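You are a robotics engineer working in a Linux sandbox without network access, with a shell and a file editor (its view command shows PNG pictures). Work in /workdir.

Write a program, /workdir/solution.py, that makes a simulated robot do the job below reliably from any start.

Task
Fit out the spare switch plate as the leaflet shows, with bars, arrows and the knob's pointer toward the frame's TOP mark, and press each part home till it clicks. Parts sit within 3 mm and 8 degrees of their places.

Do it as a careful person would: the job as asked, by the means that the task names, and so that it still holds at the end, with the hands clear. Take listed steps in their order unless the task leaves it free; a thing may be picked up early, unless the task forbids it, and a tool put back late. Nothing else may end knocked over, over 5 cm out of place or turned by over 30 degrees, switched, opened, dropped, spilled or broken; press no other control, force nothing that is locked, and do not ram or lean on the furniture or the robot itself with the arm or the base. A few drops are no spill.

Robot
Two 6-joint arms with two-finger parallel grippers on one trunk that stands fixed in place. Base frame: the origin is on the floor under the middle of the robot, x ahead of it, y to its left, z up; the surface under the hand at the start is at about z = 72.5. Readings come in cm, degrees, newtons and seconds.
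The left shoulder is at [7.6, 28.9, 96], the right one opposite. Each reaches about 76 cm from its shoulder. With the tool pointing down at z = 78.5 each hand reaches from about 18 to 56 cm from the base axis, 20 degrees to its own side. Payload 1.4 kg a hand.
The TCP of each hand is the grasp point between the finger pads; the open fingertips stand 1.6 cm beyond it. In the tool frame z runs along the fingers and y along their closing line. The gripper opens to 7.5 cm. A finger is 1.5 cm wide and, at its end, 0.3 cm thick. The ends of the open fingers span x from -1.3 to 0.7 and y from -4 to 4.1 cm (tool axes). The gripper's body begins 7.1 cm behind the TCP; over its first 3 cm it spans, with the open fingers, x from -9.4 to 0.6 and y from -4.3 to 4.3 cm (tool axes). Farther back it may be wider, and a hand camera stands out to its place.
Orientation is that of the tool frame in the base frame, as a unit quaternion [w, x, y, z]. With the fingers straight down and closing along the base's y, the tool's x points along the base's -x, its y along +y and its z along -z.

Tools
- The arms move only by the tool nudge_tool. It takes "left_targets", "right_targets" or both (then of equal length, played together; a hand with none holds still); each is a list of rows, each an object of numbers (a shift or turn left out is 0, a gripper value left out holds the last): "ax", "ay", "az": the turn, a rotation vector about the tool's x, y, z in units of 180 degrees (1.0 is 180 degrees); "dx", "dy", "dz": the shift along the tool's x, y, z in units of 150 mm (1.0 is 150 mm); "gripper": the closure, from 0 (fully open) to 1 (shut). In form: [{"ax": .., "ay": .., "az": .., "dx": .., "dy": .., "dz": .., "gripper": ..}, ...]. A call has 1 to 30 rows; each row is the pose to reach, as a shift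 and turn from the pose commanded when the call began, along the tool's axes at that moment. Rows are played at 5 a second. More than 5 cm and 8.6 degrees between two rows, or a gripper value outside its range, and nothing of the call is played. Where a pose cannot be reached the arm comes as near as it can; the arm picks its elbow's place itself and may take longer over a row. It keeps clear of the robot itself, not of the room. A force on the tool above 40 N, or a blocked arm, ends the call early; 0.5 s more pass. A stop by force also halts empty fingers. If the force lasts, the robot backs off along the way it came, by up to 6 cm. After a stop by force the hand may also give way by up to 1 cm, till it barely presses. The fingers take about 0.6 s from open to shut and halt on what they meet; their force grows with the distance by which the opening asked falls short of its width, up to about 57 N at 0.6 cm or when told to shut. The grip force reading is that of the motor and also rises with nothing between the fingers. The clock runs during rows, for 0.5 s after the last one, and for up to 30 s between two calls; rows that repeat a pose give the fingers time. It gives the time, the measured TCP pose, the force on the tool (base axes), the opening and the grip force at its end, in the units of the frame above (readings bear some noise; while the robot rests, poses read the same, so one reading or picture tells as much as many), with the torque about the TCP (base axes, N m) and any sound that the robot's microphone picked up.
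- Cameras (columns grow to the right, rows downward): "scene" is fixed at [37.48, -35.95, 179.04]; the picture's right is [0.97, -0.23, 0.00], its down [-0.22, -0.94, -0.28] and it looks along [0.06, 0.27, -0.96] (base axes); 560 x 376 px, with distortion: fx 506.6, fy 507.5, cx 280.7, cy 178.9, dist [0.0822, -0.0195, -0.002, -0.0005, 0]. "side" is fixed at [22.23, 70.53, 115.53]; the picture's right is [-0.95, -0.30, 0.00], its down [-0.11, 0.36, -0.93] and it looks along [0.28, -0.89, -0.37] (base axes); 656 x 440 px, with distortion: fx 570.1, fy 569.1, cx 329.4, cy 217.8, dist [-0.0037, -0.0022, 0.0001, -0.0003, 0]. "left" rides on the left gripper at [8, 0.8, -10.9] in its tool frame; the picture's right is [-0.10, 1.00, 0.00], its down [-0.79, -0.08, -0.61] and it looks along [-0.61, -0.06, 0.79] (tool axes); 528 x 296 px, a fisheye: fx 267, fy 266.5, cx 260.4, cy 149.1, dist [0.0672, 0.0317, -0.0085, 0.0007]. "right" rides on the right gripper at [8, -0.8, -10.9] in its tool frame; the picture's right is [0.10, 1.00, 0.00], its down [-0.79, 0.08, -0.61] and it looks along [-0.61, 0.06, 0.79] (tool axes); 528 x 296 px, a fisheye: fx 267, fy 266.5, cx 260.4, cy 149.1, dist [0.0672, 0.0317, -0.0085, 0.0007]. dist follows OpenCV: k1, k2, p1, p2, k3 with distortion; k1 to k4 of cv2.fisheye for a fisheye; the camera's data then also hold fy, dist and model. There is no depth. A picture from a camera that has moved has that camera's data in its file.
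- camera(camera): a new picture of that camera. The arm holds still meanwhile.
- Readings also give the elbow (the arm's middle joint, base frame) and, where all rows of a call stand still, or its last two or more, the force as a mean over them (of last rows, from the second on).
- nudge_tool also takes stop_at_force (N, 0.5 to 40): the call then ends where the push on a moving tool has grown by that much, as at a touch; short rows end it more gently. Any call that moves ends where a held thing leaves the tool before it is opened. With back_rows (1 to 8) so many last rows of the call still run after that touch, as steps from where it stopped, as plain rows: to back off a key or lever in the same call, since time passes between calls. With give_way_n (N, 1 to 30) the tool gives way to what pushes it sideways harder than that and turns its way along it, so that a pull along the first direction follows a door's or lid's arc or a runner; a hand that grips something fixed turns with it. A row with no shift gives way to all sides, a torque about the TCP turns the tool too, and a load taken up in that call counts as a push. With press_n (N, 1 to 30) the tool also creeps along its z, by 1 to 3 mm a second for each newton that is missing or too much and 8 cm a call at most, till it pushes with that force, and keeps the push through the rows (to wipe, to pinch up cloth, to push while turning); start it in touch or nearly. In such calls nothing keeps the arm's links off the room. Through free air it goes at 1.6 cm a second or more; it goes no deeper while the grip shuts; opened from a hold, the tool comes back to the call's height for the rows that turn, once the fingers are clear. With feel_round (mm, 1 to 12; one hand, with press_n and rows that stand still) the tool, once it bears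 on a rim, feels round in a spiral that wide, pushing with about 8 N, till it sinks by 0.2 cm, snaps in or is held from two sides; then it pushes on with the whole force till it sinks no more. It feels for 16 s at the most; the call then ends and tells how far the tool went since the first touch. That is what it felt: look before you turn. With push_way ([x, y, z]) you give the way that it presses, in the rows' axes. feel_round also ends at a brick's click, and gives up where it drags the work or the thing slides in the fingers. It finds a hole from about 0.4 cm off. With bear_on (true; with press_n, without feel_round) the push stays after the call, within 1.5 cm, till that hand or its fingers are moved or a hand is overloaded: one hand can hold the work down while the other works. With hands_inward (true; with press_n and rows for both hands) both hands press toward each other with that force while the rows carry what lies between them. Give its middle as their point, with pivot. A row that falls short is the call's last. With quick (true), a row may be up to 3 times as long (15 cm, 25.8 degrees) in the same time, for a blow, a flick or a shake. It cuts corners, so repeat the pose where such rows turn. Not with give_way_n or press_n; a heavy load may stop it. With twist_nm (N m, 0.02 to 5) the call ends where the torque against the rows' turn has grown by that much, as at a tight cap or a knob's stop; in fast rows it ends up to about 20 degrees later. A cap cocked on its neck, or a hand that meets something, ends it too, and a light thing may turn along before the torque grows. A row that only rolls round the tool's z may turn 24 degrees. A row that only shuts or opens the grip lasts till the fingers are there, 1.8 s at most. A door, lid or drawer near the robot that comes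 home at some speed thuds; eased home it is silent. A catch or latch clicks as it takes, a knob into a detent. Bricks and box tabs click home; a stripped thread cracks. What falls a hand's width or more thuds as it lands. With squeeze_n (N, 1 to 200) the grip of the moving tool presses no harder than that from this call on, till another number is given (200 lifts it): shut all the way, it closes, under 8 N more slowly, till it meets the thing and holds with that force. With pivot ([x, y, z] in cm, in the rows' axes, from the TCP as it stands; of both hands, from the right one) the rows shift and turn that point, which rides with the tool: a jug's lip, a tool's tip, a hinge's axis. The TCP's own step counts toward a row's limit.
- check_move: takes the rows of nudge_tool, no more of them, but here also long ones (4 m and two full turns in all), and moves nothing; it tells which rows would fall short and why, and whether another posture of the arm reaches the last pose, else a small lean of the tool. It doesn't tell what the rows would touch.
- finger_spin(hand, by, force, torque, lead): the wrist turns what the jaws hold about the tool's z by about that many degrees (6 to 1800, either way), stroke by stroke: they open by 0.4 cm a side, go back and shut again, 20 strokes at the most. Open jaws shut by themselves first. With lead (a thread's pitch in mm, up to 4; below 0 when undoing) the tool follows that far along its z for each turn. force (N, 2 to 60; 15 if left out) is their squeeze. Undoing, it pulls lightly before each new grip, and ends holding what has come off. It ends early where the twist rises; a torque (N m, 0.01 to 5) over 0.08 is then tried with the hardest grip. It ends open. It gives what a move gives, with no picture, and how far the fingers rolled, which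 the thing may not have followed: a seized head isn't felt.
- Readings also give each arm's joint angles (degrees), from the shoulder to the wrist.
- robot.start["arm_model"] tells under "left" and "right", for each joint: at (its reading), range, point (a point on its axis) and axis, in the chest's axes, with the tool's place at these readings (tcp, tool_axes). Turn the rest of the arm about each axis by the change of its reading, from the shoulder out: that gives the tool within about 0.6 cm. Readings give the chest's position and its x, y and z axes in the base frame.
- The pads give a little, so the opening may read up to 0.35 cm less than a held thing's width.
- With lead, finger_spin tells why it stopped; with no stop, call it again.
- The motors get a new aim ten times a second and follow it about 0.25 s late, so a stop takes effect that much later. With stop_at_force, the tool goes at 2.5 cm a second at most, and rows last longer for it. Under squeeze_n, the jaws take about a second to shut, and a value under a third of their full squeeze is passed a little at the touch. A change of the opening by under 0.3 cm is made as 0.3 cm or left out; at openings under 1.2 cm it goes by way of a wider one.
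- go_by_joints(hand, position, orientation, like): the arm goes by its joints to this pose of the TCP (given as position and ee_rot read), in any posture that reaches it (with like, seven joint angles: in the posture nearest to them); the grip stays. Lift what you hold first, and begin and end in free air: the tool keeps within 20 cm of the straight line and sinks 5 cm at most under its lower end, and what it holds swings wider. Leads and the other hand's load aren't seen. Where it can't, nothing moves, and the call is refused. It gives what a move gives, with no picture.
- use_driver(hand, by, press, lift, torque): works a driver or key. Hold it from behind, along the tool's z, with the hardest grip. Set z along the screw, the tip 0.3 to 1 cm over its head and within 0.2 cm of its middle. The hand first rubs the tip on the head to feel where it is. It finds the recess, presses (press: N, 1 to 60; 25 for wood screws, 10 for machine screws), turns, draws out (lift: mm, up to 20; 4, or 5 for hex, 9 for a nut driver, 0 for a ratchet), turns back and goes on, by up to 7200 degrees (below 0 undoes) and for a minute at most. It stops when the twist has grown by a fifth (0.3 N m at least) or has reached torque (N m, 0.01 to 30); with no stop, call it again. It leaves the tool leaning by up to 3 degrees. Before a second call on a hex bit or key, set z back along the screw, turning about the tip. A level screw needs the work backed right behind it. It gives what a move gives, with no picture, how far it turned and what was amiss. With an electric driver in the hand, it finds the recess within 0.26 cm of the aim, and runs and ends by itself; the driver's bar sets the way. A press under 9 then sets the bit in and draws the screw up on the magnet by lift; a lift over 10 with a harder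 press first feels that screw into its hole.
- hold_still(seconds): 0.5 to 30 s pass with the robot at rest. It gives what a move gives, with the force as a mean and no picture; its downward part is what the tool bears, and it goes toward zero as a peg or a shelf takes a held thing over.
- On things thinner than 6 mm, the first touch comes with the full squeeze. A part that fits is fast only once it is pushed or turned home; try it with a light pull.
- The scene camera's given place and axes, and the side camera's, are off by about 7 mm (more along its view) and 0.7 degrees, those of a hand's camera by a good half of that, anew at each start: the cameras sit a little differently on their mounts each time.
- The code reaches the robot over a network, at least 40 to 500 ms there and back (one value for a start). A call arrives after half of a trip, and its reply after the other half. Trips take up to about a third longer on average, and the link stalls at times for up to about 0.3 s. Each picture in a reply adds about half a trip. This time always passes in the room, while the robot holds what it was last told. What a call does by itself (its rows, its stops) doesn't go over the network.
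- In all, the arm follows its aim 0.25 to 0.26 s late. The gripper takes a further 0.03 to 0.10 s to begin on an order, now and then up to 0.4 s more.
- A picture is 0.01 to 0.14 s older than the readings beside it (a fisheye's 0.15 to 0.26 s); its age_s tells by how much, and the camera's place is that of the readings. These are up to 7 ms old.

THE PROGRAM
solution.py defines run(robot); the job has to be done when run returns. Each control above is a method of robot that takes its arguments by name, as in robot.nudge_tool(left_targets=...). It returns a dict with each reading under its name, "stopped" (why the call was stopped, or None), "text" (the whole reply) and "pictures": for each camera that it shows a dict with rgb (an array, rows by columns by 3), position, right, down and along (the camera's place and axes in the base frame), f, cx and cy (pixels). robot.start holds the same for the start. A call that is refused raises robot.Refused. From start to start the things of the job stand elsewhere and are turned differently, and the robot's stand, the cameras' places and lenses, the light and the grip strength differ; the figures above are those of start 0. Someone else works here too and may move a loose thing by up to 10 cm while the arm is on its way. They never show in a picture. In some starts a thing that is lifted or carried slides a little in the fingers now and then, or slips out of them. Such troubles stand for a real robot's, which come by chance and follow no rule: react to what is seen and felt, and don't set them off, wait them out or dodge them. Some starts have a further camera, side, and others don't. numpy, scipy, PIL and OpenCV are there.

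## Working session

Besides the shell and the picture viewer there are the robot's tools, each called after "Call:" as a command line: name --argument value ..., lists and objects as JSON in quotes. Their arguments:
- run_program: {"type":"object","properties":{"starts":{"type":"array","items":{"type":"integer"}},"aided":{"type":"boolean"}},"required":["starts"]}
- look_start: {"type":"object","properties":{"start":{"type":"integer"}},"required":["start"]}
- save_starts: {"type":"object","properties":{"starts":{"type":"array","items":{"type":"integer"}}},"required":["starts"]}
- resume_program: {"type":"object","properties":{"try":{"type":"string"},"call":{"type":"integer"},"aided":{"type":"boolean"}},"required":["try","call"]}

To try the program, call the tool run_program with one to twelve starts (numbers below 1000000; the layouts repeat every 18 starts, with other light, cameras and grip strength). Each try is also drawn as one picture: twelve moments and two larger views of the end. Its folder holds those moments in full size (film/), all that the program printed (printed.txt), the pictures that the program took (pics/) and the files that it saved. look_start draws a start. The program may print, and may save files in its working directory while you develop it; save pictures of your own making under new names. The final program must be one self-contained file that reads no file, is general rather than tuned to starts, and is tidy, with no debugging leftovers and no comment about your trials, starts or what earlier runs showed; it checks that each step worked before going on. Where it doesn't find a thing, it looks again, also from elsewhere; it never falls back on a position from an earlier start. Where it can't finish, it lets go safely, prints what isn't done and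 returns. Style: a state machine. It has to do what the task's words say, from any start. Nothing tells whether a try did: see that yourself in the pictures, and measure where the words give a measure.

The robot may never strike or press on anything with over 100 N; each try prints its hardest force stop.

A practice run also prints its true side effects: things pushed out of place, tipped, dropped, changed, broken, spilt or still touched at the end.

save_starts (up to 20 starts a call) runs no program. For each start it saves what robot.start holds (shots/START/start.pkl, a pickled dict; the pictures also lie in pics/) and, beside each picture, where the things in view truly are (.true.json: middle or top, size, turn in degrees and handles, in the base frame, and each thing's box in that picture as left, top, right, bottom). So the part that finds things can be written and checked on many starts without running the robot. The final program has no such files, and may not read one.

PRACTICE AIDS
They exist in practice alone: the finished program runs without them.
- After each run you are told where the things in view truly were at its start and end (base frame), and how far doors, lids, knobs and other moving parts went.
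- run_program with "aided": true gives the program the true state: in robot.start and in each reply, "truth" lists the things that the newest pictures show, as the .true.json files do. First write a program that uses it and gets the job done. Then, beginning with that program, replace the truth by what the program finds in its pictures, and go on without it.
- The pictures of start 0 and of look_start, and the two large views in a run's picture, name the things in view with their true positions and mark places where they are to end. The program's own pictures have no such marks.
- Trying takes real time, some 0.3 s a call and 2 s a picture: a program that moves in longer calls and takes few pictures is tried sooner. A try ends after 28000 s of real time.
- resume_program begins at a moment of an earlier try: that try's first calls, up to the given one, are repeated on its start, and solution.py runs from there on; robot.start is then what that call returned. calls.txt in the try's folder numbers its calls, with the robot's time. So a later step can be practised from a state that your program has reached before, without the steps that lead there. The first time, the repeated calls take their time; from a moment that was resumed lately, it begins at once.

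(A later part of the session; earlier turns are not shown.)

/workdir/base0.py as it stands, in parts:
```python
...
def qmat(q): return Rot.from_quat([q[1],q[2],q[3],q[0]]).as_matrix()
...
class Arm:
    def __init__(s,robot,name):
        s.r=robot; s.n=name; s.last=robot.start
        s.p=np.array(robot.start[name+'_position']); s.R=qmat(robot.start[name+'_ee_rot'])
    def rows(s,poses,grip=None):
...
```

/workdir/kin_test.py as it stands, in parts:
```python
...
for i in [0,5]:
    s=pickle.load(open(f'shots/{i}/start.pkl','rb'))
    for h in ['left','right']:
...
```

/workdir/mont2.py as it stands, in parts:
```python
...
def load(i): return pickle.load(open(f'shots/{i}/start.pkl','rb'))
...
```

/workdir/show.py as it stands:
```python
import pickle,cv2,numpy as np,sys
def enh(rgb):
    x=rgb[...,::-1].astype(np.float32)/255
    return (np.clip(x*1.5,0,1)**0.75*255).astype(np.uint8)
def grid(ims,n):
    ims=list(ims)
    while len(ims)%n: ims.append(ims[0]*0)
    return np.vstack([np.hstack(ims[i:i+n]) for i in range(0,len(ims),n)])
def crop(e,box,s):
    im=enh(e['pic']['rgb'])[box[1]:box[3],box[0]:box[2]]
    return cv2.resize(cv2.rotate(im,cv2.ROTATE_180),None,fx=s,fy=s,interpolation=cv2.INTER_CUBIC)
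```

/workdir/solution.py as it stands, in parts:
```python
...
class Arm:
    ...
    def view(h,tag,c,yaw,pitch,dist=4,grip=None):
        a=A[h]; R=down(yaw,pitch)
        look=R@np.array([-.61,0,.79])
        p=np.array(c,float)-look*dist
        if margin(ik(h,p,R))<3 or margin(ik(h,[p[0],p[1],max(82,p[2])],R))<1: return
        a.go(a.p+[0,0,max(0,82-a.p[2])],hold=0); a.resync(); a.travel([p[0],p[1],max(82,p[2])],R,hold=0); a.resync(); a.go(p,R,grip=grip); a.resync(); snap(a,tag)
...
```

View /workdir/v/a.png

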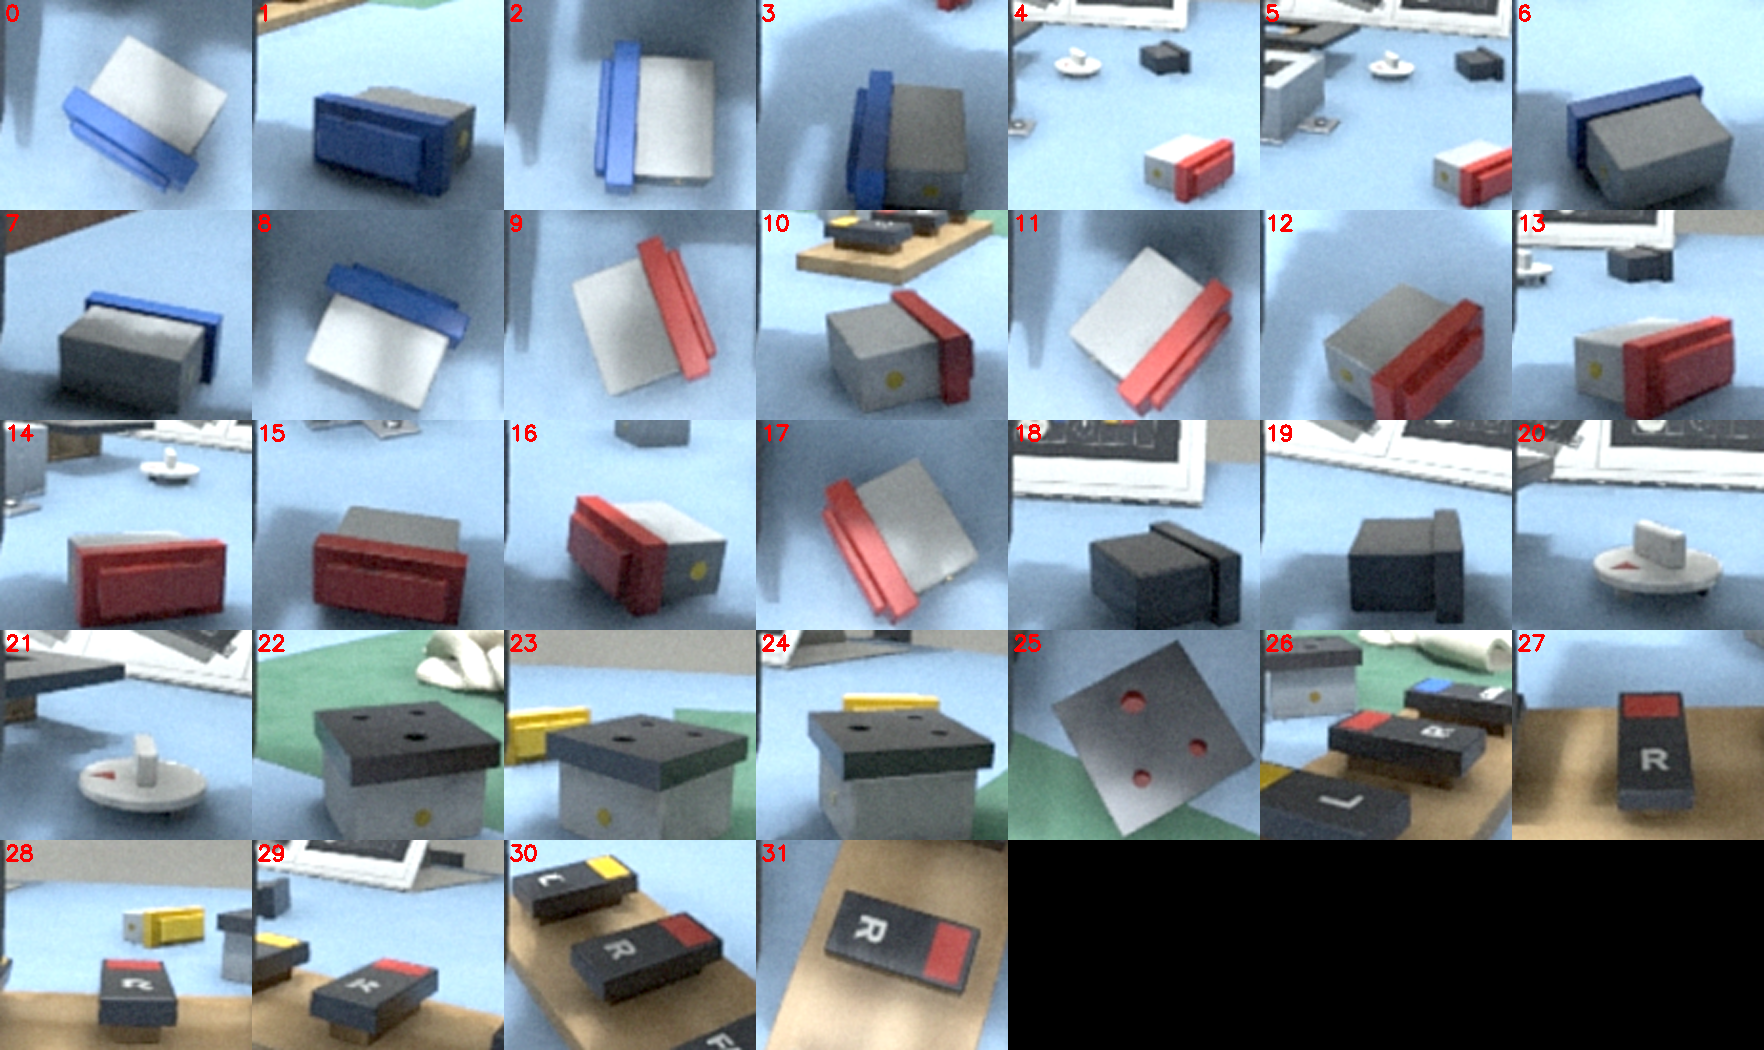

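```bash
cd /workdir
cat > geo.py <<'E'
import numpy as np, cv2
from scipy.spatial import ConvexHull
from scipy.spatial.transform import Rotation as Rot

def pose(R=None, p=(0,0,0)):
    T=np.eye(4)
    if R is not None: T[:3,:3]=R
    T[:3,3]=p
    return T
def inv(T): return pose(T[:3,:3].T, -T[:3,:3].T@T[:3,3])
def xf(T,P): return np.asarray(P)@T[:3,:3].T+T[:3,3]
def rot(v): return cv2.Rodrigues(np.asarray(v,float))[0]
def rotvec(R): return Rot.from_matrix(R).as_rotvec()
def rx(d): return rot([np.radians(d),0,0])
def ry(d): return rot([0,np.radians(d),0])
def rz(d): return rot([0,0,np.radians(d)])
def step(x): return pose(rot(x[3:]),x[:3])
def delta(A,B):
    D=inv(A)@B
    return np.r_[D[:3,3],rotvec(D[:3,:3])]
def unit(v): return v/np.maximum(np.linalg.norm(v,axis=-1,keepdims=True),1e-12)

def box(w,l,z0,z1,x=0,y=0):
    return np.array([[x+a*w/2,y+b*l/2,z] for a in(-1,1) for b in(-1,1) for z in(z0,z1)],float)
def prism(xy,z0,z1): return np.array([[x,y,z] for x,y in xy for z in(z0,z1)],float)
def disc(r,z0,z1,x=0,y=0,n=24):
    a=np.arange(n)*2*np.pi/n; r=r*2/(1+np.cos(np.pi/n))
    return prism(np.c_[x+r*np.cos(a),y+r*np.sin(a)],z0,z1)

class Shape:
    def __init__(s,solids,spacing=0.3):
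        s.V=np.vstack([v for v,m in solids]); s.mats=[m for v,m in solids]
        planes=[];s.first=[];E=[];off=0
        for k,(v,m) in enumerate(solids):
            h=ConvexHull(v); s.first.append(len(planes))
            planes+=list(h.equations[np.unique(np.round(h.equations,4)+0.,axis=0,return_index=True)[1]])
            for i,tri in enumerate(h.simplices):
                for c,j in enumerate(h.neighbors[i]):
                    if j>i and h.equations[i,:3]@h.equations[j,:3]<.9999:
                        a,b=np.delete(tri,c); L=np.linalg.norm(v[a]-v[b])
                        if L<.04: continue
                        n=max(1,int(round(L/spacing)))
                        E+=[(off+a,off+b,(t+.5)/n,k,*h.equations[i,:3],*h.equations[j,:3]) for t in range(n)]
            off+=len(v)
        s.planes=np.array(planes); s.first=np.array(s.first); E=np.array(E)
        s.a,s.b,s.t,s.owner=E[:,0].astype(int),E[:,1].astype(int),E[:,2:3],E[:,3].astype(int)
        s.n1,s.n2=E[:,4:7],E[:,7:10]
        s.P=s.points(s.V); s.D=unit(s.V[s.b]-s.V[s.a])
    def points(s,V): return V[s.a]*(1-s.t)+V[s.b]*s.t
    def cast(s,o,d):
        den=d@s.planes[:,:3].T; num=-(s.planes[:,:3]@o+s.planes[:,3])
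        t=num/np.where(np.abs(den)<1e-9,1e-9,den)
        tin=np.where(den<=-1e-9,t,-1e9)
        enter=np.maximum.reduceat(tin,s.first,axis=1); leave=np.minimum.reduceat(np.where(den>-1e-9,t,1e9),s.first,axis=1)
        enter=np.where((enter<leave)&(enter>0),enter,1e9)
        k=enter.argmin(1); depth=enter[np.arange(len(d)),k]
        face=np.abs(tin-depth[:,None]).argmin(1)
        return depth,k,s.planes[face,:3]

class View:
    def __init__(s,pic):
        s.rgb=pic['rgb']; s.img=np.asarray(pic['rgb'],np.float32); s.h,s.w=s.img.shape[:2]
        s.f=np.array([pic['f'],pic.get('fy',pic['f'])]); s.c=np.array([pic['cx'],pic['cy']])
        s.k=np.array(pic['dist'],float); s.fish=pic.get('model')=='fisheye'
        R=np.array([pic['right'],pic['down'],pic['along']],float).T; U,_,Vt=np.linalg.svd(R)
        s.T=pose(U@Vt,pic['position'])
    def project(s,X):
        k=s.k
        if s.fish:
            r=np.hypot(X[...,0],X[...,1])+1e-9; a=np.minimum(np.arctan2(r,X[...,2]),1.5); b=a*a
            return X[...,:2]*(a*(1+b*(k[0]+b*(k[1]+b*(k[2]+b*k[3]))))/r)[...,None]*s.f+s.c
        x,y=np.moveaxis(np.clip(X[...,:2]/np.maximum(X[...,2:],1e-3),-1.5,1.5),-1,0); b=x*x+y*y; g=1+b*(k[0]+b*(k[1]+b*k[4]))
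        return np.stack([x*g+2*k[2]*x*y+k[3]*(b+2*x*x),y*g+k[2]*(b+2*y*y)+2*k[3]*x*y],-1)*s.f+s.c
    def rays(s,uv):
        K=np.array([[s.f[0],0,s.c[0]],[0,s.f[1],s.c[1]],[0,0,1]])
        xy=(cv2.fisheye.undistortPoints if s.fish else cv2.undistortPoints)(np.asarray(uv,float).reshape(-1,1,2),K,s.k)[:,0]
        return unit(np.c_[xy,np.ones(len(xy))])

def cast(scene,d):
    """scene: list of (shape, camera<-shape)."""
    depth=np.full(len(d),1e9); who=np.full(len(d),-1); solid=np.zeros(len(d),int); N=np.zeros((len(d),3))
    for i,(sh,T) in enumerate(scene):
        t,k,n=sh.cast(inv(T)[:3,3],d@T[:3,:3]); m=t<depth
        depth[m]=t[m];who[m]=i;solid[m]=k[m];N[m]=n[m]@T[:3,:3].T
    return depth,who,solid,N

def visible_edges(view,scene,i,clear=2.):
    sh,T=scene[i]; o=inv(T)[:3,3]
    idx=np.flatnonzero((((o-sh.P)*sh.n1).sum(1)>0)|(((o-sh.P)*sh.n2).sum(1)>0))
    X=xf(T,sh.P[idx]); uv=view.project(X); tan=view.project(xf(T,sh.P[idx]+.01*sh.D[idx]))-uv
    ok=(uv>4).all(1)&(uv<[view.w-5,view.h-5]).all(1)&(X[:,2]>1)&(np.linalg.norm(tan,axis=1)>.002*view.f[0]/np.linalg.norm(X,axis=1))
    idx,X,uv,tan=idx[ok],X[ok],uv[ok],unit(tan[ok]); nrm=np.c_[-tan[:,1],tan[:,0]]
    if not len(idx): return idx,nrm
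    offs=np.array([-clear,-.15,.15,clear])
    dep,who,sol,N=cast(scene,view.rays((uv+offs[:,None,None]*nrm).reshape(-1,2)))
    dep,who,sol,N=dep.reshape(4,-1),who.reshape(4,-1),sol.reshape(4,-1),N.reshape(4,-1,3)
    mat=np.array([[scene[w][0].mats[k] if w>=0 else 'table' for w,k in zip(a,b)] for a,b in zip(who,sol)])
    dist=np.linalg.norm(X,axis=1)
    mine=(who==i)&(sol==sh.owner[idx])&(np.abs(dep-dist)<.1+.003*dist)
    def differ(a,b,tol): return (mat[a]!=mat[b])|(who[a]!=who[b])|((who[a]>=0)&(((N[a]*N[b]).sum(1)<tol)|(np.abs(dep[a]-dep[b])>.25*abs(offs[a]-offs[b])+.3)))
    ok=(mine[1]|mine[2])&differ(1,2,.85)&(np.minimum(dep[1],dep[2])>dist-.3)&~differ(0,1,.5)&~differ(2,3,.5)
    return idx[ok],nrm[ok]

def find_edges(view,uv,nrm,reach,sigma=.8):
    s=np.arange(-reach-2.5,reach+2.51,.5); tan=np.c_[nrm[:,1],-nrm[:,0]]
    prof=0
    for t in(-1.5,-.5,.5,1.5):
        m=((uv+t*tan)[:,None]+s[None,:,None]*nrm[:,None]).astype(np.float32)
        prof=prof+cv2.remap(view.img,m[...,0],m[...,1],cv2.INTER_CUBIC,borderMode=cv2.BORDER_REPLICATE)/4
    x=np.arange(-4,5)*.5; ker=x*np.exp(-x*x/2/sigma**2); ker/=(ker*x).sum()
    g=cv2.filter2D(prof,-1,ker[None].astype(np.float32))[:,4:-4]; s=s[4:-4]
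    mag=np.linalg.norm(g,axis=2)
    peak=(mag[:,1:-1]>=mag[:,:-2])&(mag[:,1:-1]>mag[:,2:])
    j=(peak*np.sqrt(mag[:,1:-1])*np.exp(-.5*(s[1:-1]/reach)**2*1.5)).argmax(1)+1; r=np.arange(len(uv))
    a,b,c=mag[r,j-1],mag[r,j],mag[r,j+1]
    return s[j]+.25*(a-c)/np.minimum(a-2*b+c,-1e-6)*peak[r,j-1], b*peak[r,j-1]

def overlay(view,scene,scale=3,which=None,res=None):
    im=(np.clip(view.img[...,::-1]/255*1.4,0,1)**.75*255).astype(np.uint8); im=cv2.resize(im,None,fx=scale,fy=scale,interpolation=cv2.INTER_CUBIC)
    for i,(sh,T) in enumerate(scene):
        if which is not None and i not in which: continue
        idx,n=visible_edges(view,scene,i,.3)
        for u in view.project(xf(T,sh.P[idx])): cv2.circle(im,tuple(np.round(((u+.5)*scale-.5)*8).astype(int)),8,[(0,0,255),(0,255,0),(255,0,255),(0,255,255)][i%4],-1,cv2.LINE_AA,3)
    return im
E
python3 -c "
from show import *
L=pickle.load(open('runs/003_start0/log.pkl','rb'))
ims=[cv2.resize(enh(L[i]['pic']['rgb'])[90:,40:480],None,fx=2,fy=2,interpolation=cv2.INTER_CUBIC) for i in [0,2,4,5]]
for im in ims:
    for x in range(50,480,50): cv2.putText(im,str(x),((x-40)*2-12,12),0,.4,(0,0,255),1); cv2.line(im,((x-40)*2,14),((x-40)*2,22),(0,0,255))
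    for y in range(100,296,25): cv2.putText(im,str(y),(0,(y-90)*2+4),0,.4,(0,0,255),1)
cv2.imwrite('v/a.png',grid(ims,2))
"
```

```text
(no output)
```

View /workdir/v/a.png

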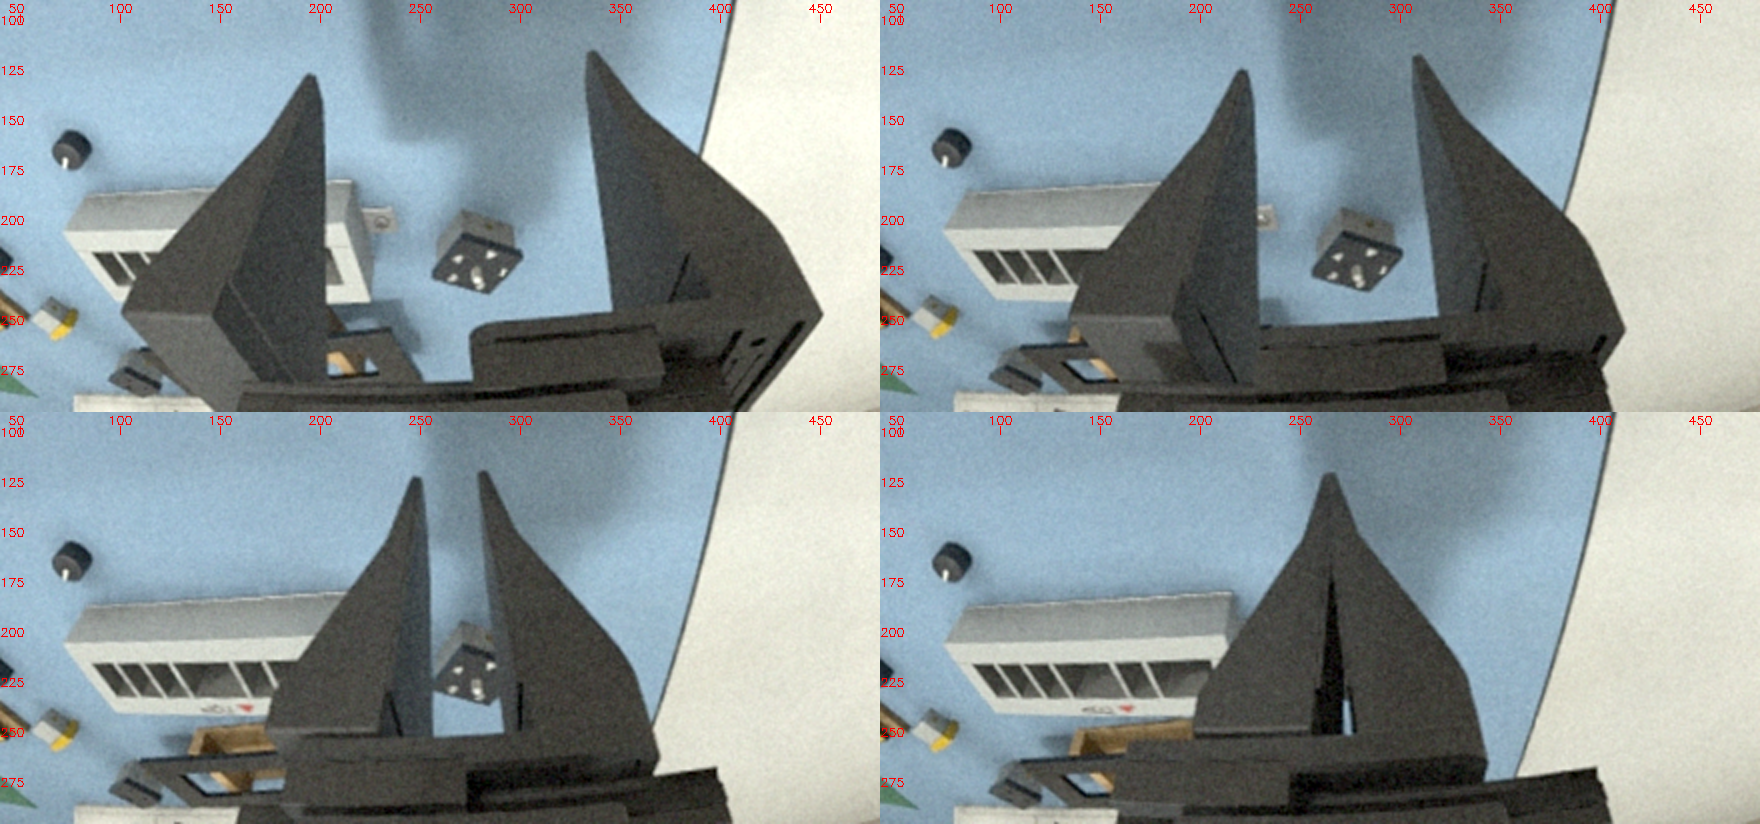

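```bash
cd /workdir; cat > fit_fingers.py <<'E'
from geo import *
from base0 import qmat
import pickle
from scipy.optimize import least_squares
np.set_printoptions(precision=3,suppress=True,linewidth=160)
data=[]
def add(key,pic,st,h):
    v=View(pic); Tt=pose(qmat(st[h+'_ee_rot']),st[h+'_position']); data.append((key,v,inv(Tt)@v.T,st[h+'_gripper_width']))
for i in range(18):
    s=pickle.load(open(f'shots/{i}/start.pkl','rb'))
    for h in('left','right'): add((i,h),s['pictures'][h],s,h)
for h in('left','right'):
    M=np.array([d[2] for d in data if d[0][1]==h]); print(h,M.mean(0)[:3],M.std(0).max())
    print(np.array([np.r_[d[1].f,d[1].c,d[1].k] for d in data if d[0][1]==h]).std(0))
NOM={h:np.array([d[2] for d in data if d[0][1]==h]).mean(0) for h in('left','right')}
for run,h in(('003','left'),('004','right')):
    for e in pickle.load(open(f'runs/{run}_start0/log.pkl','rb'))[:5]: add((0,h),e['pic'],e['st'],h)
v=data[36][1]; N=NOM['left']
A=[(346,247),(332,131),(334,115),(338,115),(360,145),(419,192),(431,205),(451,247)]
B=[(293,248),(280,137),(279,119),(284,119),(299,150),(349,203),(358,218),(370,250)]
V0=[]
for a,b in zip(A,B):
    r=least_squares(lambda X:np.r_[v.project(xf(inv(N),X+[0,3.745,0]))-a,v.project(xf(inv(N),X+[0,.755,0]))-b],[0,0,0.]); V0.append(r.x)
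V0=np.array(V0); print(V0)
keys=sorted({d[0] for d in data}); 
seg=[(0,1,np.linspace(.3,.97,16)),(1,2,np.linspace(.15,.85,4)),(2,3,np.array([.5])),(3,4,np.linspace(.1,.9,9)),(4,5,np.linspace(.06,.94,14)),(5,6,np.linspace(.25,.75,3)),(6,7,np.linspace(.1,.6,4))]
a=np.concatenate([[s[0]]*len(s[2]) for s in seg]);b=np.concatenate([[s[1]]*len(s[2]) for s in seg]);t=np.concatenate([s[2] for s in seg])[:,None]
def pts(V,w,dt=0):
    P=V[a]*(1-t-dt)+V[b]*(t+dt)+[0,w/2,0]
    return np.vstack([P,P*[1,-1,1]])
x=np.r_[V0.ravel(),np.zeros(6*len(keys))]
def cam(x,key): return NOM[key[1]]@step(x[24+6*keys.index(key):][:6])
for it,reach in enumerate([14,10,6,4,3,2,2]):
    obs=[]
    for key,v,_,w in data:
        V=x[:24].reshape(8,3); C=inv(cam(x,key)); uv=v.project(xf(C,pts(V,w))); tan=unit(v.project(xf(C,pts(V,w,.01)))-uv); n=np.c_[-tan[:,1],tan[:,0]]
        off,mag=find_edges(v,uv,n,reach); obs.append((uv+off[:,None]*n,n,np.clip(mag/12,0,1)))
    def res(x):
        V=x[:24].reshape(8,3)
        r=[((v.project(xf(inv(cam(x,key)),pts(V,w)))-o[0])*o[1]).sum(1)*o[2]/.3 for (key,v,_,w),o in zip(data,obs)]
        return np.concatenate(r+[(x[24:].reshape(-1,6)/([.25]*3+[.004]*3)).ravel(),(x[:24]-V0.ravel())/(.02 if it<2 else .6)])
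    r=least_squares(res,x,loss='soft_l1',f_scale=2,max_nfev=6,x_scale='jac'); x=r.x; print(reach,np.median(np.abs(r.fun[:-300]))*.3)
print(x[:24].reshape(8,3)); C=x[24:].reshape(-1,6); print(C.mean(0),C.std(0)); print(C[:4])
pickle.dump({k:cam(x,k) for k in keys},open('mounts.pkl','wb')); np.save('finger.npy',x[:24].reshape(8,3))
E
time python3 fit_fingers.py
```

```text
left [[ -0.098  -0.787  -0.609   8.006]
 [  0.995  -0.077  -0.06    0.778]
 [  0.     -0.612   0.791 -11.021]] 0.08326366478844537
[0. 0. 0. 0. 0. 0. 0. 0.]
right [[  0.097  -0.787  -0.609   7.998]
 [  0.995   0.077   0.059  -0.782]
 [  0.     -0.612   0.791 -10.779]] 0.08982934754948729
[0. 0. 0. 0. 0. 0. 0. 0.]
[[-5.317  0.552 -3.174]
 [-0.698  0.278  1.351]
 [ 0.506  0.288  1.226]
 [ 0.374  0.563  1.406]
 [ 0.13   1.088 -1.091]
 [ 0.112  2.649 -4.489]
 [ 0.203  2.781 -5.295]
 [ 0.108  2.849 -6.852]]
14 2.336789436998487
10 1.3802011317452523
6 0.5148938702663614
4 0.3061187041408411
3 0.1923669462719844
2 0.16675436508768524
2 0.15301170906764766
[[-5.041  0.185 -3.504]
 [-0.537 -0.044  1.393]
 [ 0.811  0.043  1.421]
 [ 0.606  0.186  1.782]
 [ 0.518  0.775 -1.129]
 [ 0.464  2.362 -4.768]
 [ 0.583  2.366 -5.213]
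 [ 0.781  2.197 -5.377]]
[-0.004  0.023 -0.011 -0.     0.002  0.001] [0.218 0.244 0.445 0.005 0.008 0.007]
[[-0.185 -0.254  0.112 -0.004 -0.005 -0.002]
 [-0.311  0.051  0.074  0.002 -0.003  0.006]
 [-0.201 -0.195 -0.119 -0.003 -0.007 -0.005]
 [ 0.161  0.198 -0.231 -0.001  0.013 -0.007]]
real	0m20.024s
user	0m25.217s
sys	0m0.372s
```

```bash
cd /workdir; python3 -c "
from geo import *
from base0 import qmat
import pickle
np.set_printoptions(precision=3,suppress=True,linewidth=160)
M=pickle.load(open('mounts.pkl','rb'))
for i in range(8):
    s=pickle.load(open(f'shots/{i}/start.pkl','rb'))
    o=[]
    for h in ('left','right'):
        v=View(s['pictures'][h]); T=inv(pose(qmat(s[h+'_ee_rot']),s[h+'_position']))@v.T; o+=[T[:3,3],delta(T,M[i,h])]
    print(*o)
for run in ['003','004']:
  for e in pickle.load(open(f'runs/{run}_start0/log.pkl','rb'))[:14:2]:
    h=e['hand'];s=e['st'];v=View(e['pic']); T=inv(pose(qmat(s[h+'_ee_rot']),s[h+'_position']))@v.T; print(h,T[:3,3],T[:3,2],s[h+'_gripper_width'])
"
```

```text
[  7.936   0.746 -11.016] [-0.16  -0.31   0.063 -0.004 -0.004 -0.002] [  8.009  -0.722 -10.826] [-0.372  0.026  0.115  0.003 -0.003  0.005]
[  8.121   0.692 -11.054] [-0.103 -0.132 -0.029 -0.004 -0.008 -0.004] [  7.964  -0.809 -10.769] [ 0.192  0.18  -0.258 -0.001  0.013 -0.007]
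[  7.916   0.866 -11.006] [-0.38  -0.335  0.371 -0.003 -0.002 -0.004] [  8.05   -0.771 -10.809] [-0.255 -0.106 -0.631 -0.003  0.014 -0.001]
[  7.993   0.921 -11.036] [ 0.382 -0.095  0.27   0.004  0.005 -0.005] [  8.048  -0.826 -10.801] [-0.318 -0.039  0.42   0.003  0.015  0.005]
[  8.091   0.708 -11.004] [ 0.281  0.299  0.423  0.002 -0.009 -0.   ] [  7.99   -0.806 -10.825] [-0.159 -0.107 -0.816 -0.004  0.007  0.01 ]
[  8.088   0.672 -11.033] [ 0.246 -0.05   0.007  0.001  0.005  0.029] [  7.963  -0.777 -10.791] [ 0.289 -0.124  0.791  0.005  0.014  0.001]
[  7.905   0.734 -11.028] [ 0.134 -0.308 -0.139 -0.001 -0.     0.004] [  8.012  -0.73  -10.816] [ 0.144 -0.045  0.167 -0.003  0.019  0.009]
[  8.1     0.844 -11.037] [ 0.145 -0.126 -0.183  0.002 -0.008  0.003] [  8.219  -0.839 -10.646] [ 0.222  0.867 -0.577  0.001  0.002 -0.004]
left [  7.952   0.722 -11.013] [-0.61 -0.06  0.79] 7.49
left [  7.927   0.726 -11.02 ] [-0.609 -0.06   0.791] 4.5
left [  7.941   0.718 -11.027] [-0.61  -0.061  0.79 ] 1.51
left [  7.954   0.738 -11.031] [-0.609 -0.061  0.791] 7.44
left [  7.942   0.862 -11.02 ] [-0.608 -0.061  0.792] 7.44
left [  7.902   0.724 -10.976] [-0.61  -0.061  0.79 ] 7.44
left [  8.082   0.703 -11.004] [-0.611 -0.06   0.79 ] 7.44
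right [  7.973  -0.752 -10.816] [-0.609  0.06   0.791] 7.49
right [  7.992  -0.762 -10.832] [-0.609  0.06   0.791] 4.5
right [  8.013  -0.752 -10.816] [-0.61   0.059  0.79 ] 1.51
right [  7.992  -0.748 -10.796] [-0.61   0.059  0.79 ] 7.44
right [  8.1    -0.795 -10.844] [-0.609  0.06   0.791] 7.44
right [  8.029  -0.754 -10.827] [-0.61   0.059  0.79 ] 7.44
right [  8.046  -0.789 -10.826] [-0.609  0.059  0.791] 7.44
```

```bash
cd /workdir; cat > devfit.py <<'E'
from geo import *
from base0 import qmat
import pickle
from scipy.optimize import least_squares
from show import grid
np.set_printoptions(precision=3,suppress=True,linewidth=180)
FV=np.load('finger.npy'); MOUNT=pickle.load(open('mounts.pkl','rb'))
def grip_mask(v,mount,w,grow=2):
    m=np.zeros((v.h,v.w),np.uint8)
    out=np.array([[-7.5,.2,-5.5],FV[0],FV[1],FV[2],FV[3],FV[4],FV[5],FV[6],[.6,2.6,-7.1],[.6,2.6,-10]])
    for s in(1,-1):
        P=(out+[0,w/2,0])*[1,s,1]; P=np.vstack([np.linspace(a,b,5) for a,b in zip(P[:-1],P[1:])])
        cv2.fillPoly(m,[np.round(v.project(xf(inv(mount),P))).astype(np.int32)],1)
    m[238:]=1
    return cv2.dilate(m,np.ones((2*grow+1,2*grow+1),np.uint8))
def load(run,start,ids):
    L=pickle.load(open(f'runs/{run}_start{start}/log.pkl','rb')); out=[]
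    for i in ids:
        e=L[i]; v=View(e['pic']); h=e['hand']; s=e['st']; v.tool=pose(qmat(s[h+'_ee_rot']),s[h+'_position']); v.mount=MOUNT[start,h]
        v.T=v.tool@v.mount; v.mask=grip_mask(v,v.mount,s[h+'_gripper_width']); v.q=np.delete(s[h+'_joint angles'],2); v.id=i; out.append(v)
    return out
def coarse(v,scene,which,rng=30):
    """image shift that best lays the edges on gradients -> camera rotation"""
    g=cv2.GaussianBlur(v.img,(0,0),1.5); gx=cv2.Sobel(g,-1,1,0)/8; gy=cv2.Sobel(g,-1,0,1)/8
    U=[];N=[]
    for i in which:
        idx,n=visible_edges(v,scene,i,.5); U.append(v.project(xf(scene[i][1],scene[i][0].P[idx]))); N.append(n)
    U=np.vstack(U);N=np.vstack(N); c=U.mean(0)
    best=(-1,)
    for dx in range(-rng,rng+1,2):
        for dy in range(-rng,rng+1,2):
            p=np.round(U+[dx,dy]).astype(int); p[:,0]=p[:,0].clip(0,v.w-1); p[:,1]=p[:,1].clip(0,v.h-1)
            m=np.linalg.norm(gx[p[:,1],p[:,0]]*N[:,:1]+gy[p[:,1],p[:,0]]*N[:,1:],axis=1)*(1-v.mask[p[:,1],p[:,0]])
            best=max(best,(np.minimum(m,10).sum(),dx,dy))
    a,b=v.rays([c,c+best[1:]]); return pose(rot(np.cross(b,a)))
def bundle(views,make,par,psig,poses,free,reaches=(6,4,3,2,2,1.5),csig=(1,.05),hold=2,do_coarse=True,spacing=.3,verbose=True):
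    """make(par)->list of solids lists; poses world; free[i] = sigma 6-vector"""
    names=list(par); p0=np.array([par[k] for k in names]); sig=np.array([psig.get(k,psig['*']) for k in names]); nP=len(p0); nT=len(poses)
    x=np.r_[p0,np.zeros(6*nT+6*len(views))]
    def unpack(x): return make(dict(zip(names,x[:nP]))),[T@step(x[nP+6*i:][:6]) for i,T in enumerate(poses)],[v.T@step(x[nP+6*nT+6*j:][:6]) for j,v in enumerate(views)]
    S,Ts,Cs=unpack(x)
    if do_coarse:
        sh=[Shape(s,spacing) for s in S]
        for j,v in enumerate(views): x[nP+6*nT+6*j:][:6]=delta(np.eye(4),coarse(v,[(s,inv(v.T)@T) for s,T in zip(sh,Ts)],range(nT)))
    for it,reach in enumerate(reaches):
        S,Ts,Cs=unpack(x); sh=[Shape(s,spacing) for s in S]; obs=[]
        for j,v in enumerate(views):
            scene=[(s,inv(Cs[j])@T) for s,T in zip(sh,Ts)]
            for i in range(nT):
                idx,n=visible_edges(v,scene,i,2.)
                if len(idx)<3: continue
                uv=v.project(xf(scene[i][1],sh[i].P[idx])); ok=v.mask[uv[:,1].astype(int),uv[:,0].astype(int)]==0
                if ok.sum()<3: continue
                idx,n,uv=idx[ok],n[ok],uv[ok]; off,mag=find_edges(v,uv,n,reach); obs.append((j,i,idx,uv+off[:,None]*n,n,np.clip((mag-3)/12,0,1)))
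        def res(x):
            S,Ts,Cs=unpack(x); P=[s.points(np.vstack([v for v,m in so])) for s,so in zip(sh,S)]
            r=[((views[j].project(xf(inv(Cs[j])@Ts[i],P[i][idx]))-u)*n).sum(1)*w/(.2+.1*reach*(reach>2)) for j,i,idx,u,n,w in obs]
            return np.concatenate(r+[(x[:nP]-p0)/(sig*(.01 if it<hold else 1)),x[nP:nP+6*nT]/np.ravel(free),(x[nP+6*nT:].reshape(-1,6)/np.repeat(csig,3)).ravel()])
        def loss(z):
            n=len(x); r=np.array([z,np.ones_like(z),0*z]); y=z[:-n]; r[:,:-n]=[np.log1p(y/4)*4,1/(1+y/4),0*y]; return r
        r=least_squares(res,x,loss=loss,max_nfev=8,x_scale='jac'); x=r.x
    cov=np.linalg.inv(r.jac.T@r.jac); sd=np.sqrt(np.diag(cov))
    w=np.concatenate([o[5] for o in obs])
    if verbose:
        print('median px',np.median(np.abs(r.fun[:-len(x)][w>.8]))*.2,len(w)); print({k:f'{a:.3f}+-{b:.3f}' for k,a,b in zip(names,x,sd)})
    S,Ts,Cs=unpack(x); sh=[Shape(s,spacing) for s in S]
    for v,C in zip(views,Cs): v.C=C; v.scene=[(s,inv(C)@T) for s,T in zip(sh,Ts)]
    return dict(zip(names,x[:nP])),Ts,Cs
def frame_solids(p):
    L,W,H=p['L'],p['W'],p['H']; w=p['w']; u=p['pitch']; d=p['d']; e=4*u-p['e']
    S=[(box(L,(W-w)/2,0,H,y=s*(W+w)/4),'frame') for s in(1,-1)]+[(box(L/2-e,w,0,H,x=s*(L/2+e)/2),'frame') for s in(1,-1)]
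    S+=[(box(d,w,0,H-p['dz'],x=k*u),'frame') for k in(-2,-1,1,2,3)]
    S+=[(prism([(p['tx']-p['tw']/2,p['ty0']),(p['tx']+p['tw']/2,p['ty0']),(p['tx'],p['ty1'])],H,H+.003),'red')]
    return S
def cover_solids(p):
    L,W,l,w,t=p['cL'],p['cW'],p['cl'],p['cw'],p['ct']
    return [(box(L,(W-w)/2,0,t,y=s*(W+w)/4),'black') for s in(1,-1)]+[(box((L-l)/2,w,0,t,x=s*(L+l)/4),'black') for s in(1,-1)]
E
cat > f1.py <<'E'
from devfit import *
V=load('003',0,range(7,17))
s=pickle.load(open('shots/0/start.pkl','rb')); sv=View(s['pictures']['scene'])
def onplane(v,uv,z):
    d=v.rays(uv)@v.T[:3,:3].T; return v.T[:3,3]+d*((z-v.T[2,3])/d[:,2])[:,None]
c=onplane(sv,np.array([[361,97],[409,89],[439,211],[389,220]])*.7,76); print(c,c.mean(0))
par=dict(L=21.,W=7.4,H=3.6,w=3.9,pitch=2.25,d=.25,e=.125,dz=.001,tx=-1.5,tw=1.4,ty0=2.3,ty1=3.4,cL=24.5,cW=8.9,cl=18.1,cw=4.6,ct=.75)
d=c[3]+c[2]-c[0]-c[1]; yaw=np.degrees(np.arctan2(d[1],d[0])); print(yaw,np.linalg.norm(d)/2,np.linalg.norm(c[0]-c[1]))
poses=[pose(rz(yaw),[*c.mean(0)[:2],72.5]),pose(rz(-81),[63.3,7.1,75.27])]
for v in V: v.C=v.T; v.scene=[(Shape(frame_solids(par)),inv(v.T)@poses[0]),(Shape(cover_solids(par)),inv(v.T)@poses[1])]
cv2.imwrite('v/a.png',grid([overlay(v,v.scene,1.6) for v in [V[0],V[1],V[3],V[7]]],2))
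E
python3 f1.py
```

```text
[[44.027 19.944 76.   ]
 [51.711 19.591 76.   ]
 [51.444 -1.253 76.   ]
 [43.779 -0.936 76.   ]] [47.74   9.336 76.   ]
-90.70779905704387 20.863941138814518 7.692581365421112
```

View /workdir/v/a.png

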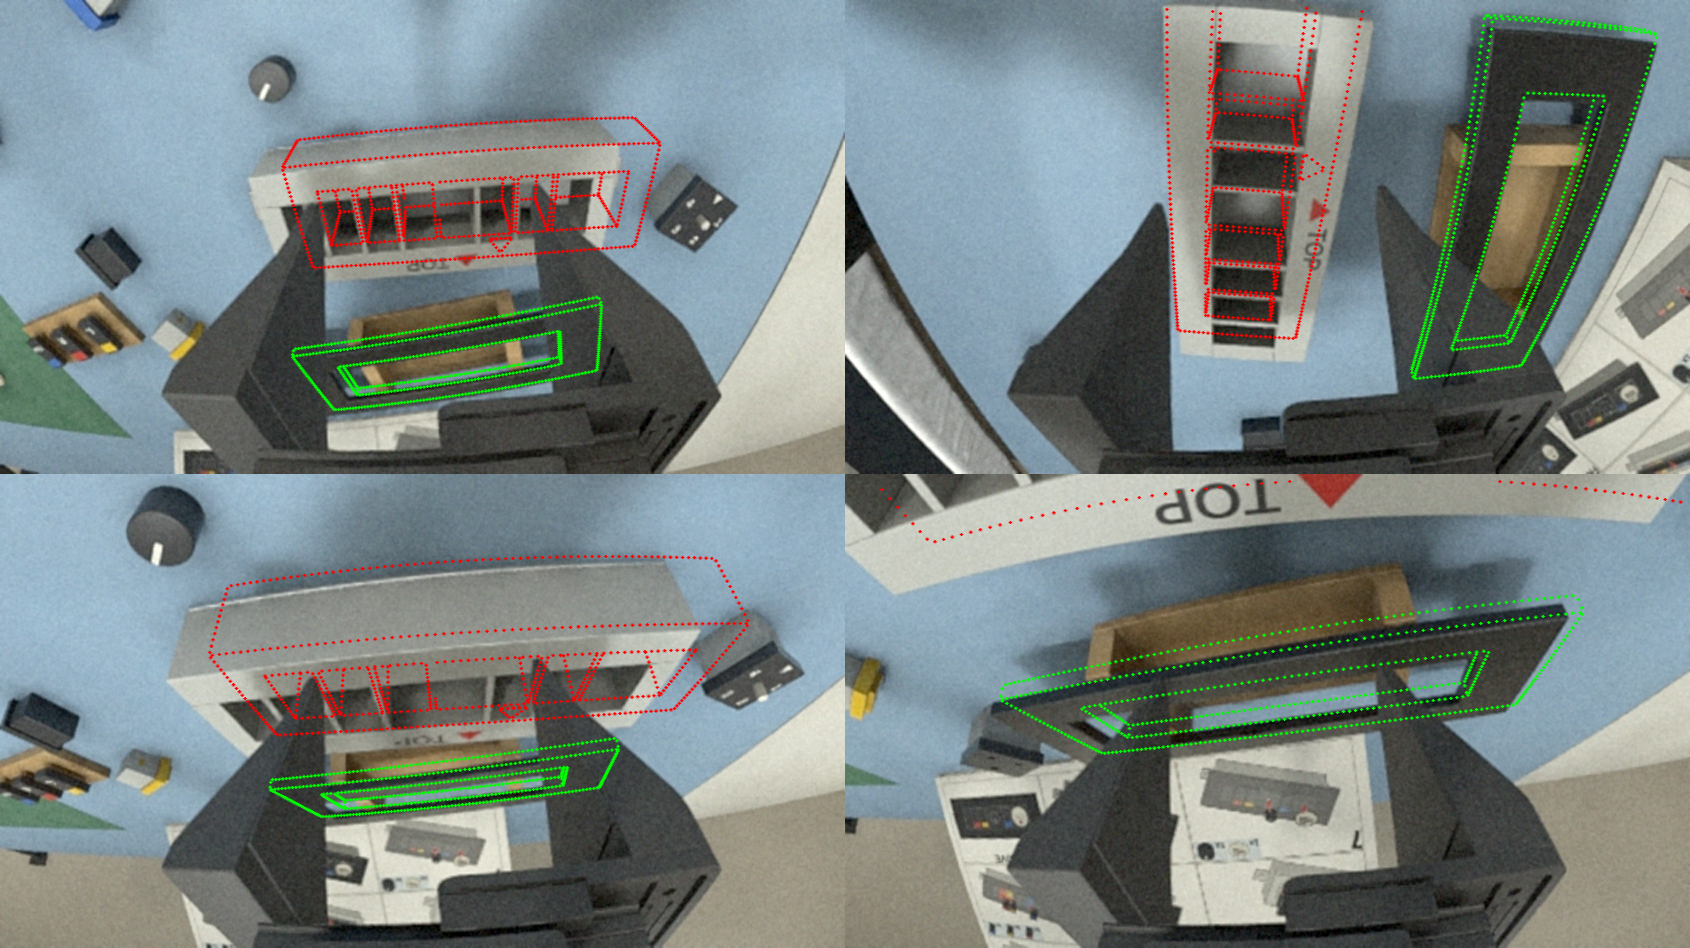

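```bash
cd /workdir; cat > f1.py <<'E'
from devfit import *
V=load('003',0,range(7,17))
par=dict(L=21.,W=7.6,H=3.4,w=3.9,pitch=2.25,d=.25,e=.125,dz=.001,tx=-1.5,tw=1.4,ty0=2.4,ty1=3.5,cL=24.5,cW=8.9,cl=18.1,cw=4.6,ct=.75)
poses=[pose(rz(-90.7),[48.4,7.1,72.5]),pose(rz(-81),[63.3,7.1,75.27])]
mk=lambda p:[frame_solids(p),cover_solids(p)]
free=[[2,2,.001,1e-4,1e-4,.05],[.03,.03,.03,1e-4,1e-4,.005]]
p,Ts,Cs=bundle(V,mk,par,{'*':.3,'cL':.002,'cW':.01,'dz':.0001},poses,free,reaches=(8,6,4,3,2,2,1.5),csig=(.6,.03))
print(Ts[0])
for v in V:
    E=v.C@inv(v.mount); print(v.id,v.q,E[:3,3]-v.tool[:3,3],np.degrees(rotvec(E[:3,:3]@v.tool[:3,:3].T)))
cv2.imwrite('v/a.png',grid([overlay(v,v.scene,1.6) for v in [V[0],V[1],V[3],V[7]]],2))
E
time python3 f1.py
```

```text
median px 0.13537563080367215 6668
{'L': '20.420+-0.007', 'W': '7.960+-0.003', 'H': '3.512+-0.003', 'w': '3.926+-0.002', 'pitch': '2.255+-0.001', 'd': '0.309+-0.001', 'e': '0.157+-0.002', 'dz': '0.001+-0.000', 'tx': '-1.492+-0.002', 'tw': '1.375+-0.009', 'ty0': '2.705+-0.002', 'ty1': '3.661+-0.005', 'cL': '24.500+-0.002', 'cW': '8.897+-0.004', 'cl': '18.264+-0.006', 'cw': '4.651+-0.003', 'ct': '0.592+-0.001'}
[[ 0.003  1.    -0.    47.969]
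 [-1.     0.003 -0.     7.747]
 [-0.     0.     1.    72.5  ]
 [ 0.     0.     0.     1.   ]]
7 [29.8 47.9 65.2 66.7 90.  29.6] [0.464 0.631 0.781] [ 2.567 -1.401  1.527]
8 [ 27.6  56.4  56.9  66.7  90.  -52.3] [ 0.061  0.304 -0.467] [0.89  1.278 0.028]
9 [28.3 57.2 55.6 67.2 89.9 88.1] [ 0.128  0.386 -0.547] [0.964 1.661 0.118]
10 [ 33.2  38.   99.7  20.7 103.3  30.9] [-0.071  0.505 -0.689] [1.268 1.244 0.152]
11 [ 31.5  61.3  54.2  57.7  82.7 -47.9] [ 0.124  0.54  -0.58 ] [1.155 1.15  0.14 ]
12 [20.1 53.2 69.7 56.6 89.8 90. ] [-0.045  0.141 -0.513] [0.909 1.668 0.03 ]
13 [25.5 65.4 37.7 63.8 96.4 25.2] [-0.055  0.463 -0.67 ] [1.251 1.585 0.201]
14 [ 25.8  60.7  59.6  32.2 102.4  23.2] [-0.069  0.502 -0.862] [1.173 1.737 0.27 ]
15 [17.  59.7 60.3 35.8 97.3 15.7] [-0.166  0.353 -0.744] [0.885 1.732 0.116]
16 [  8.8  66.   45.   52.5  70.7 -48.3] [-0.162  0.291 -0.665] [0.603 1.388 0.201]
real	0m21.397s
user	0m28.281s
sys	0m0.401s
```

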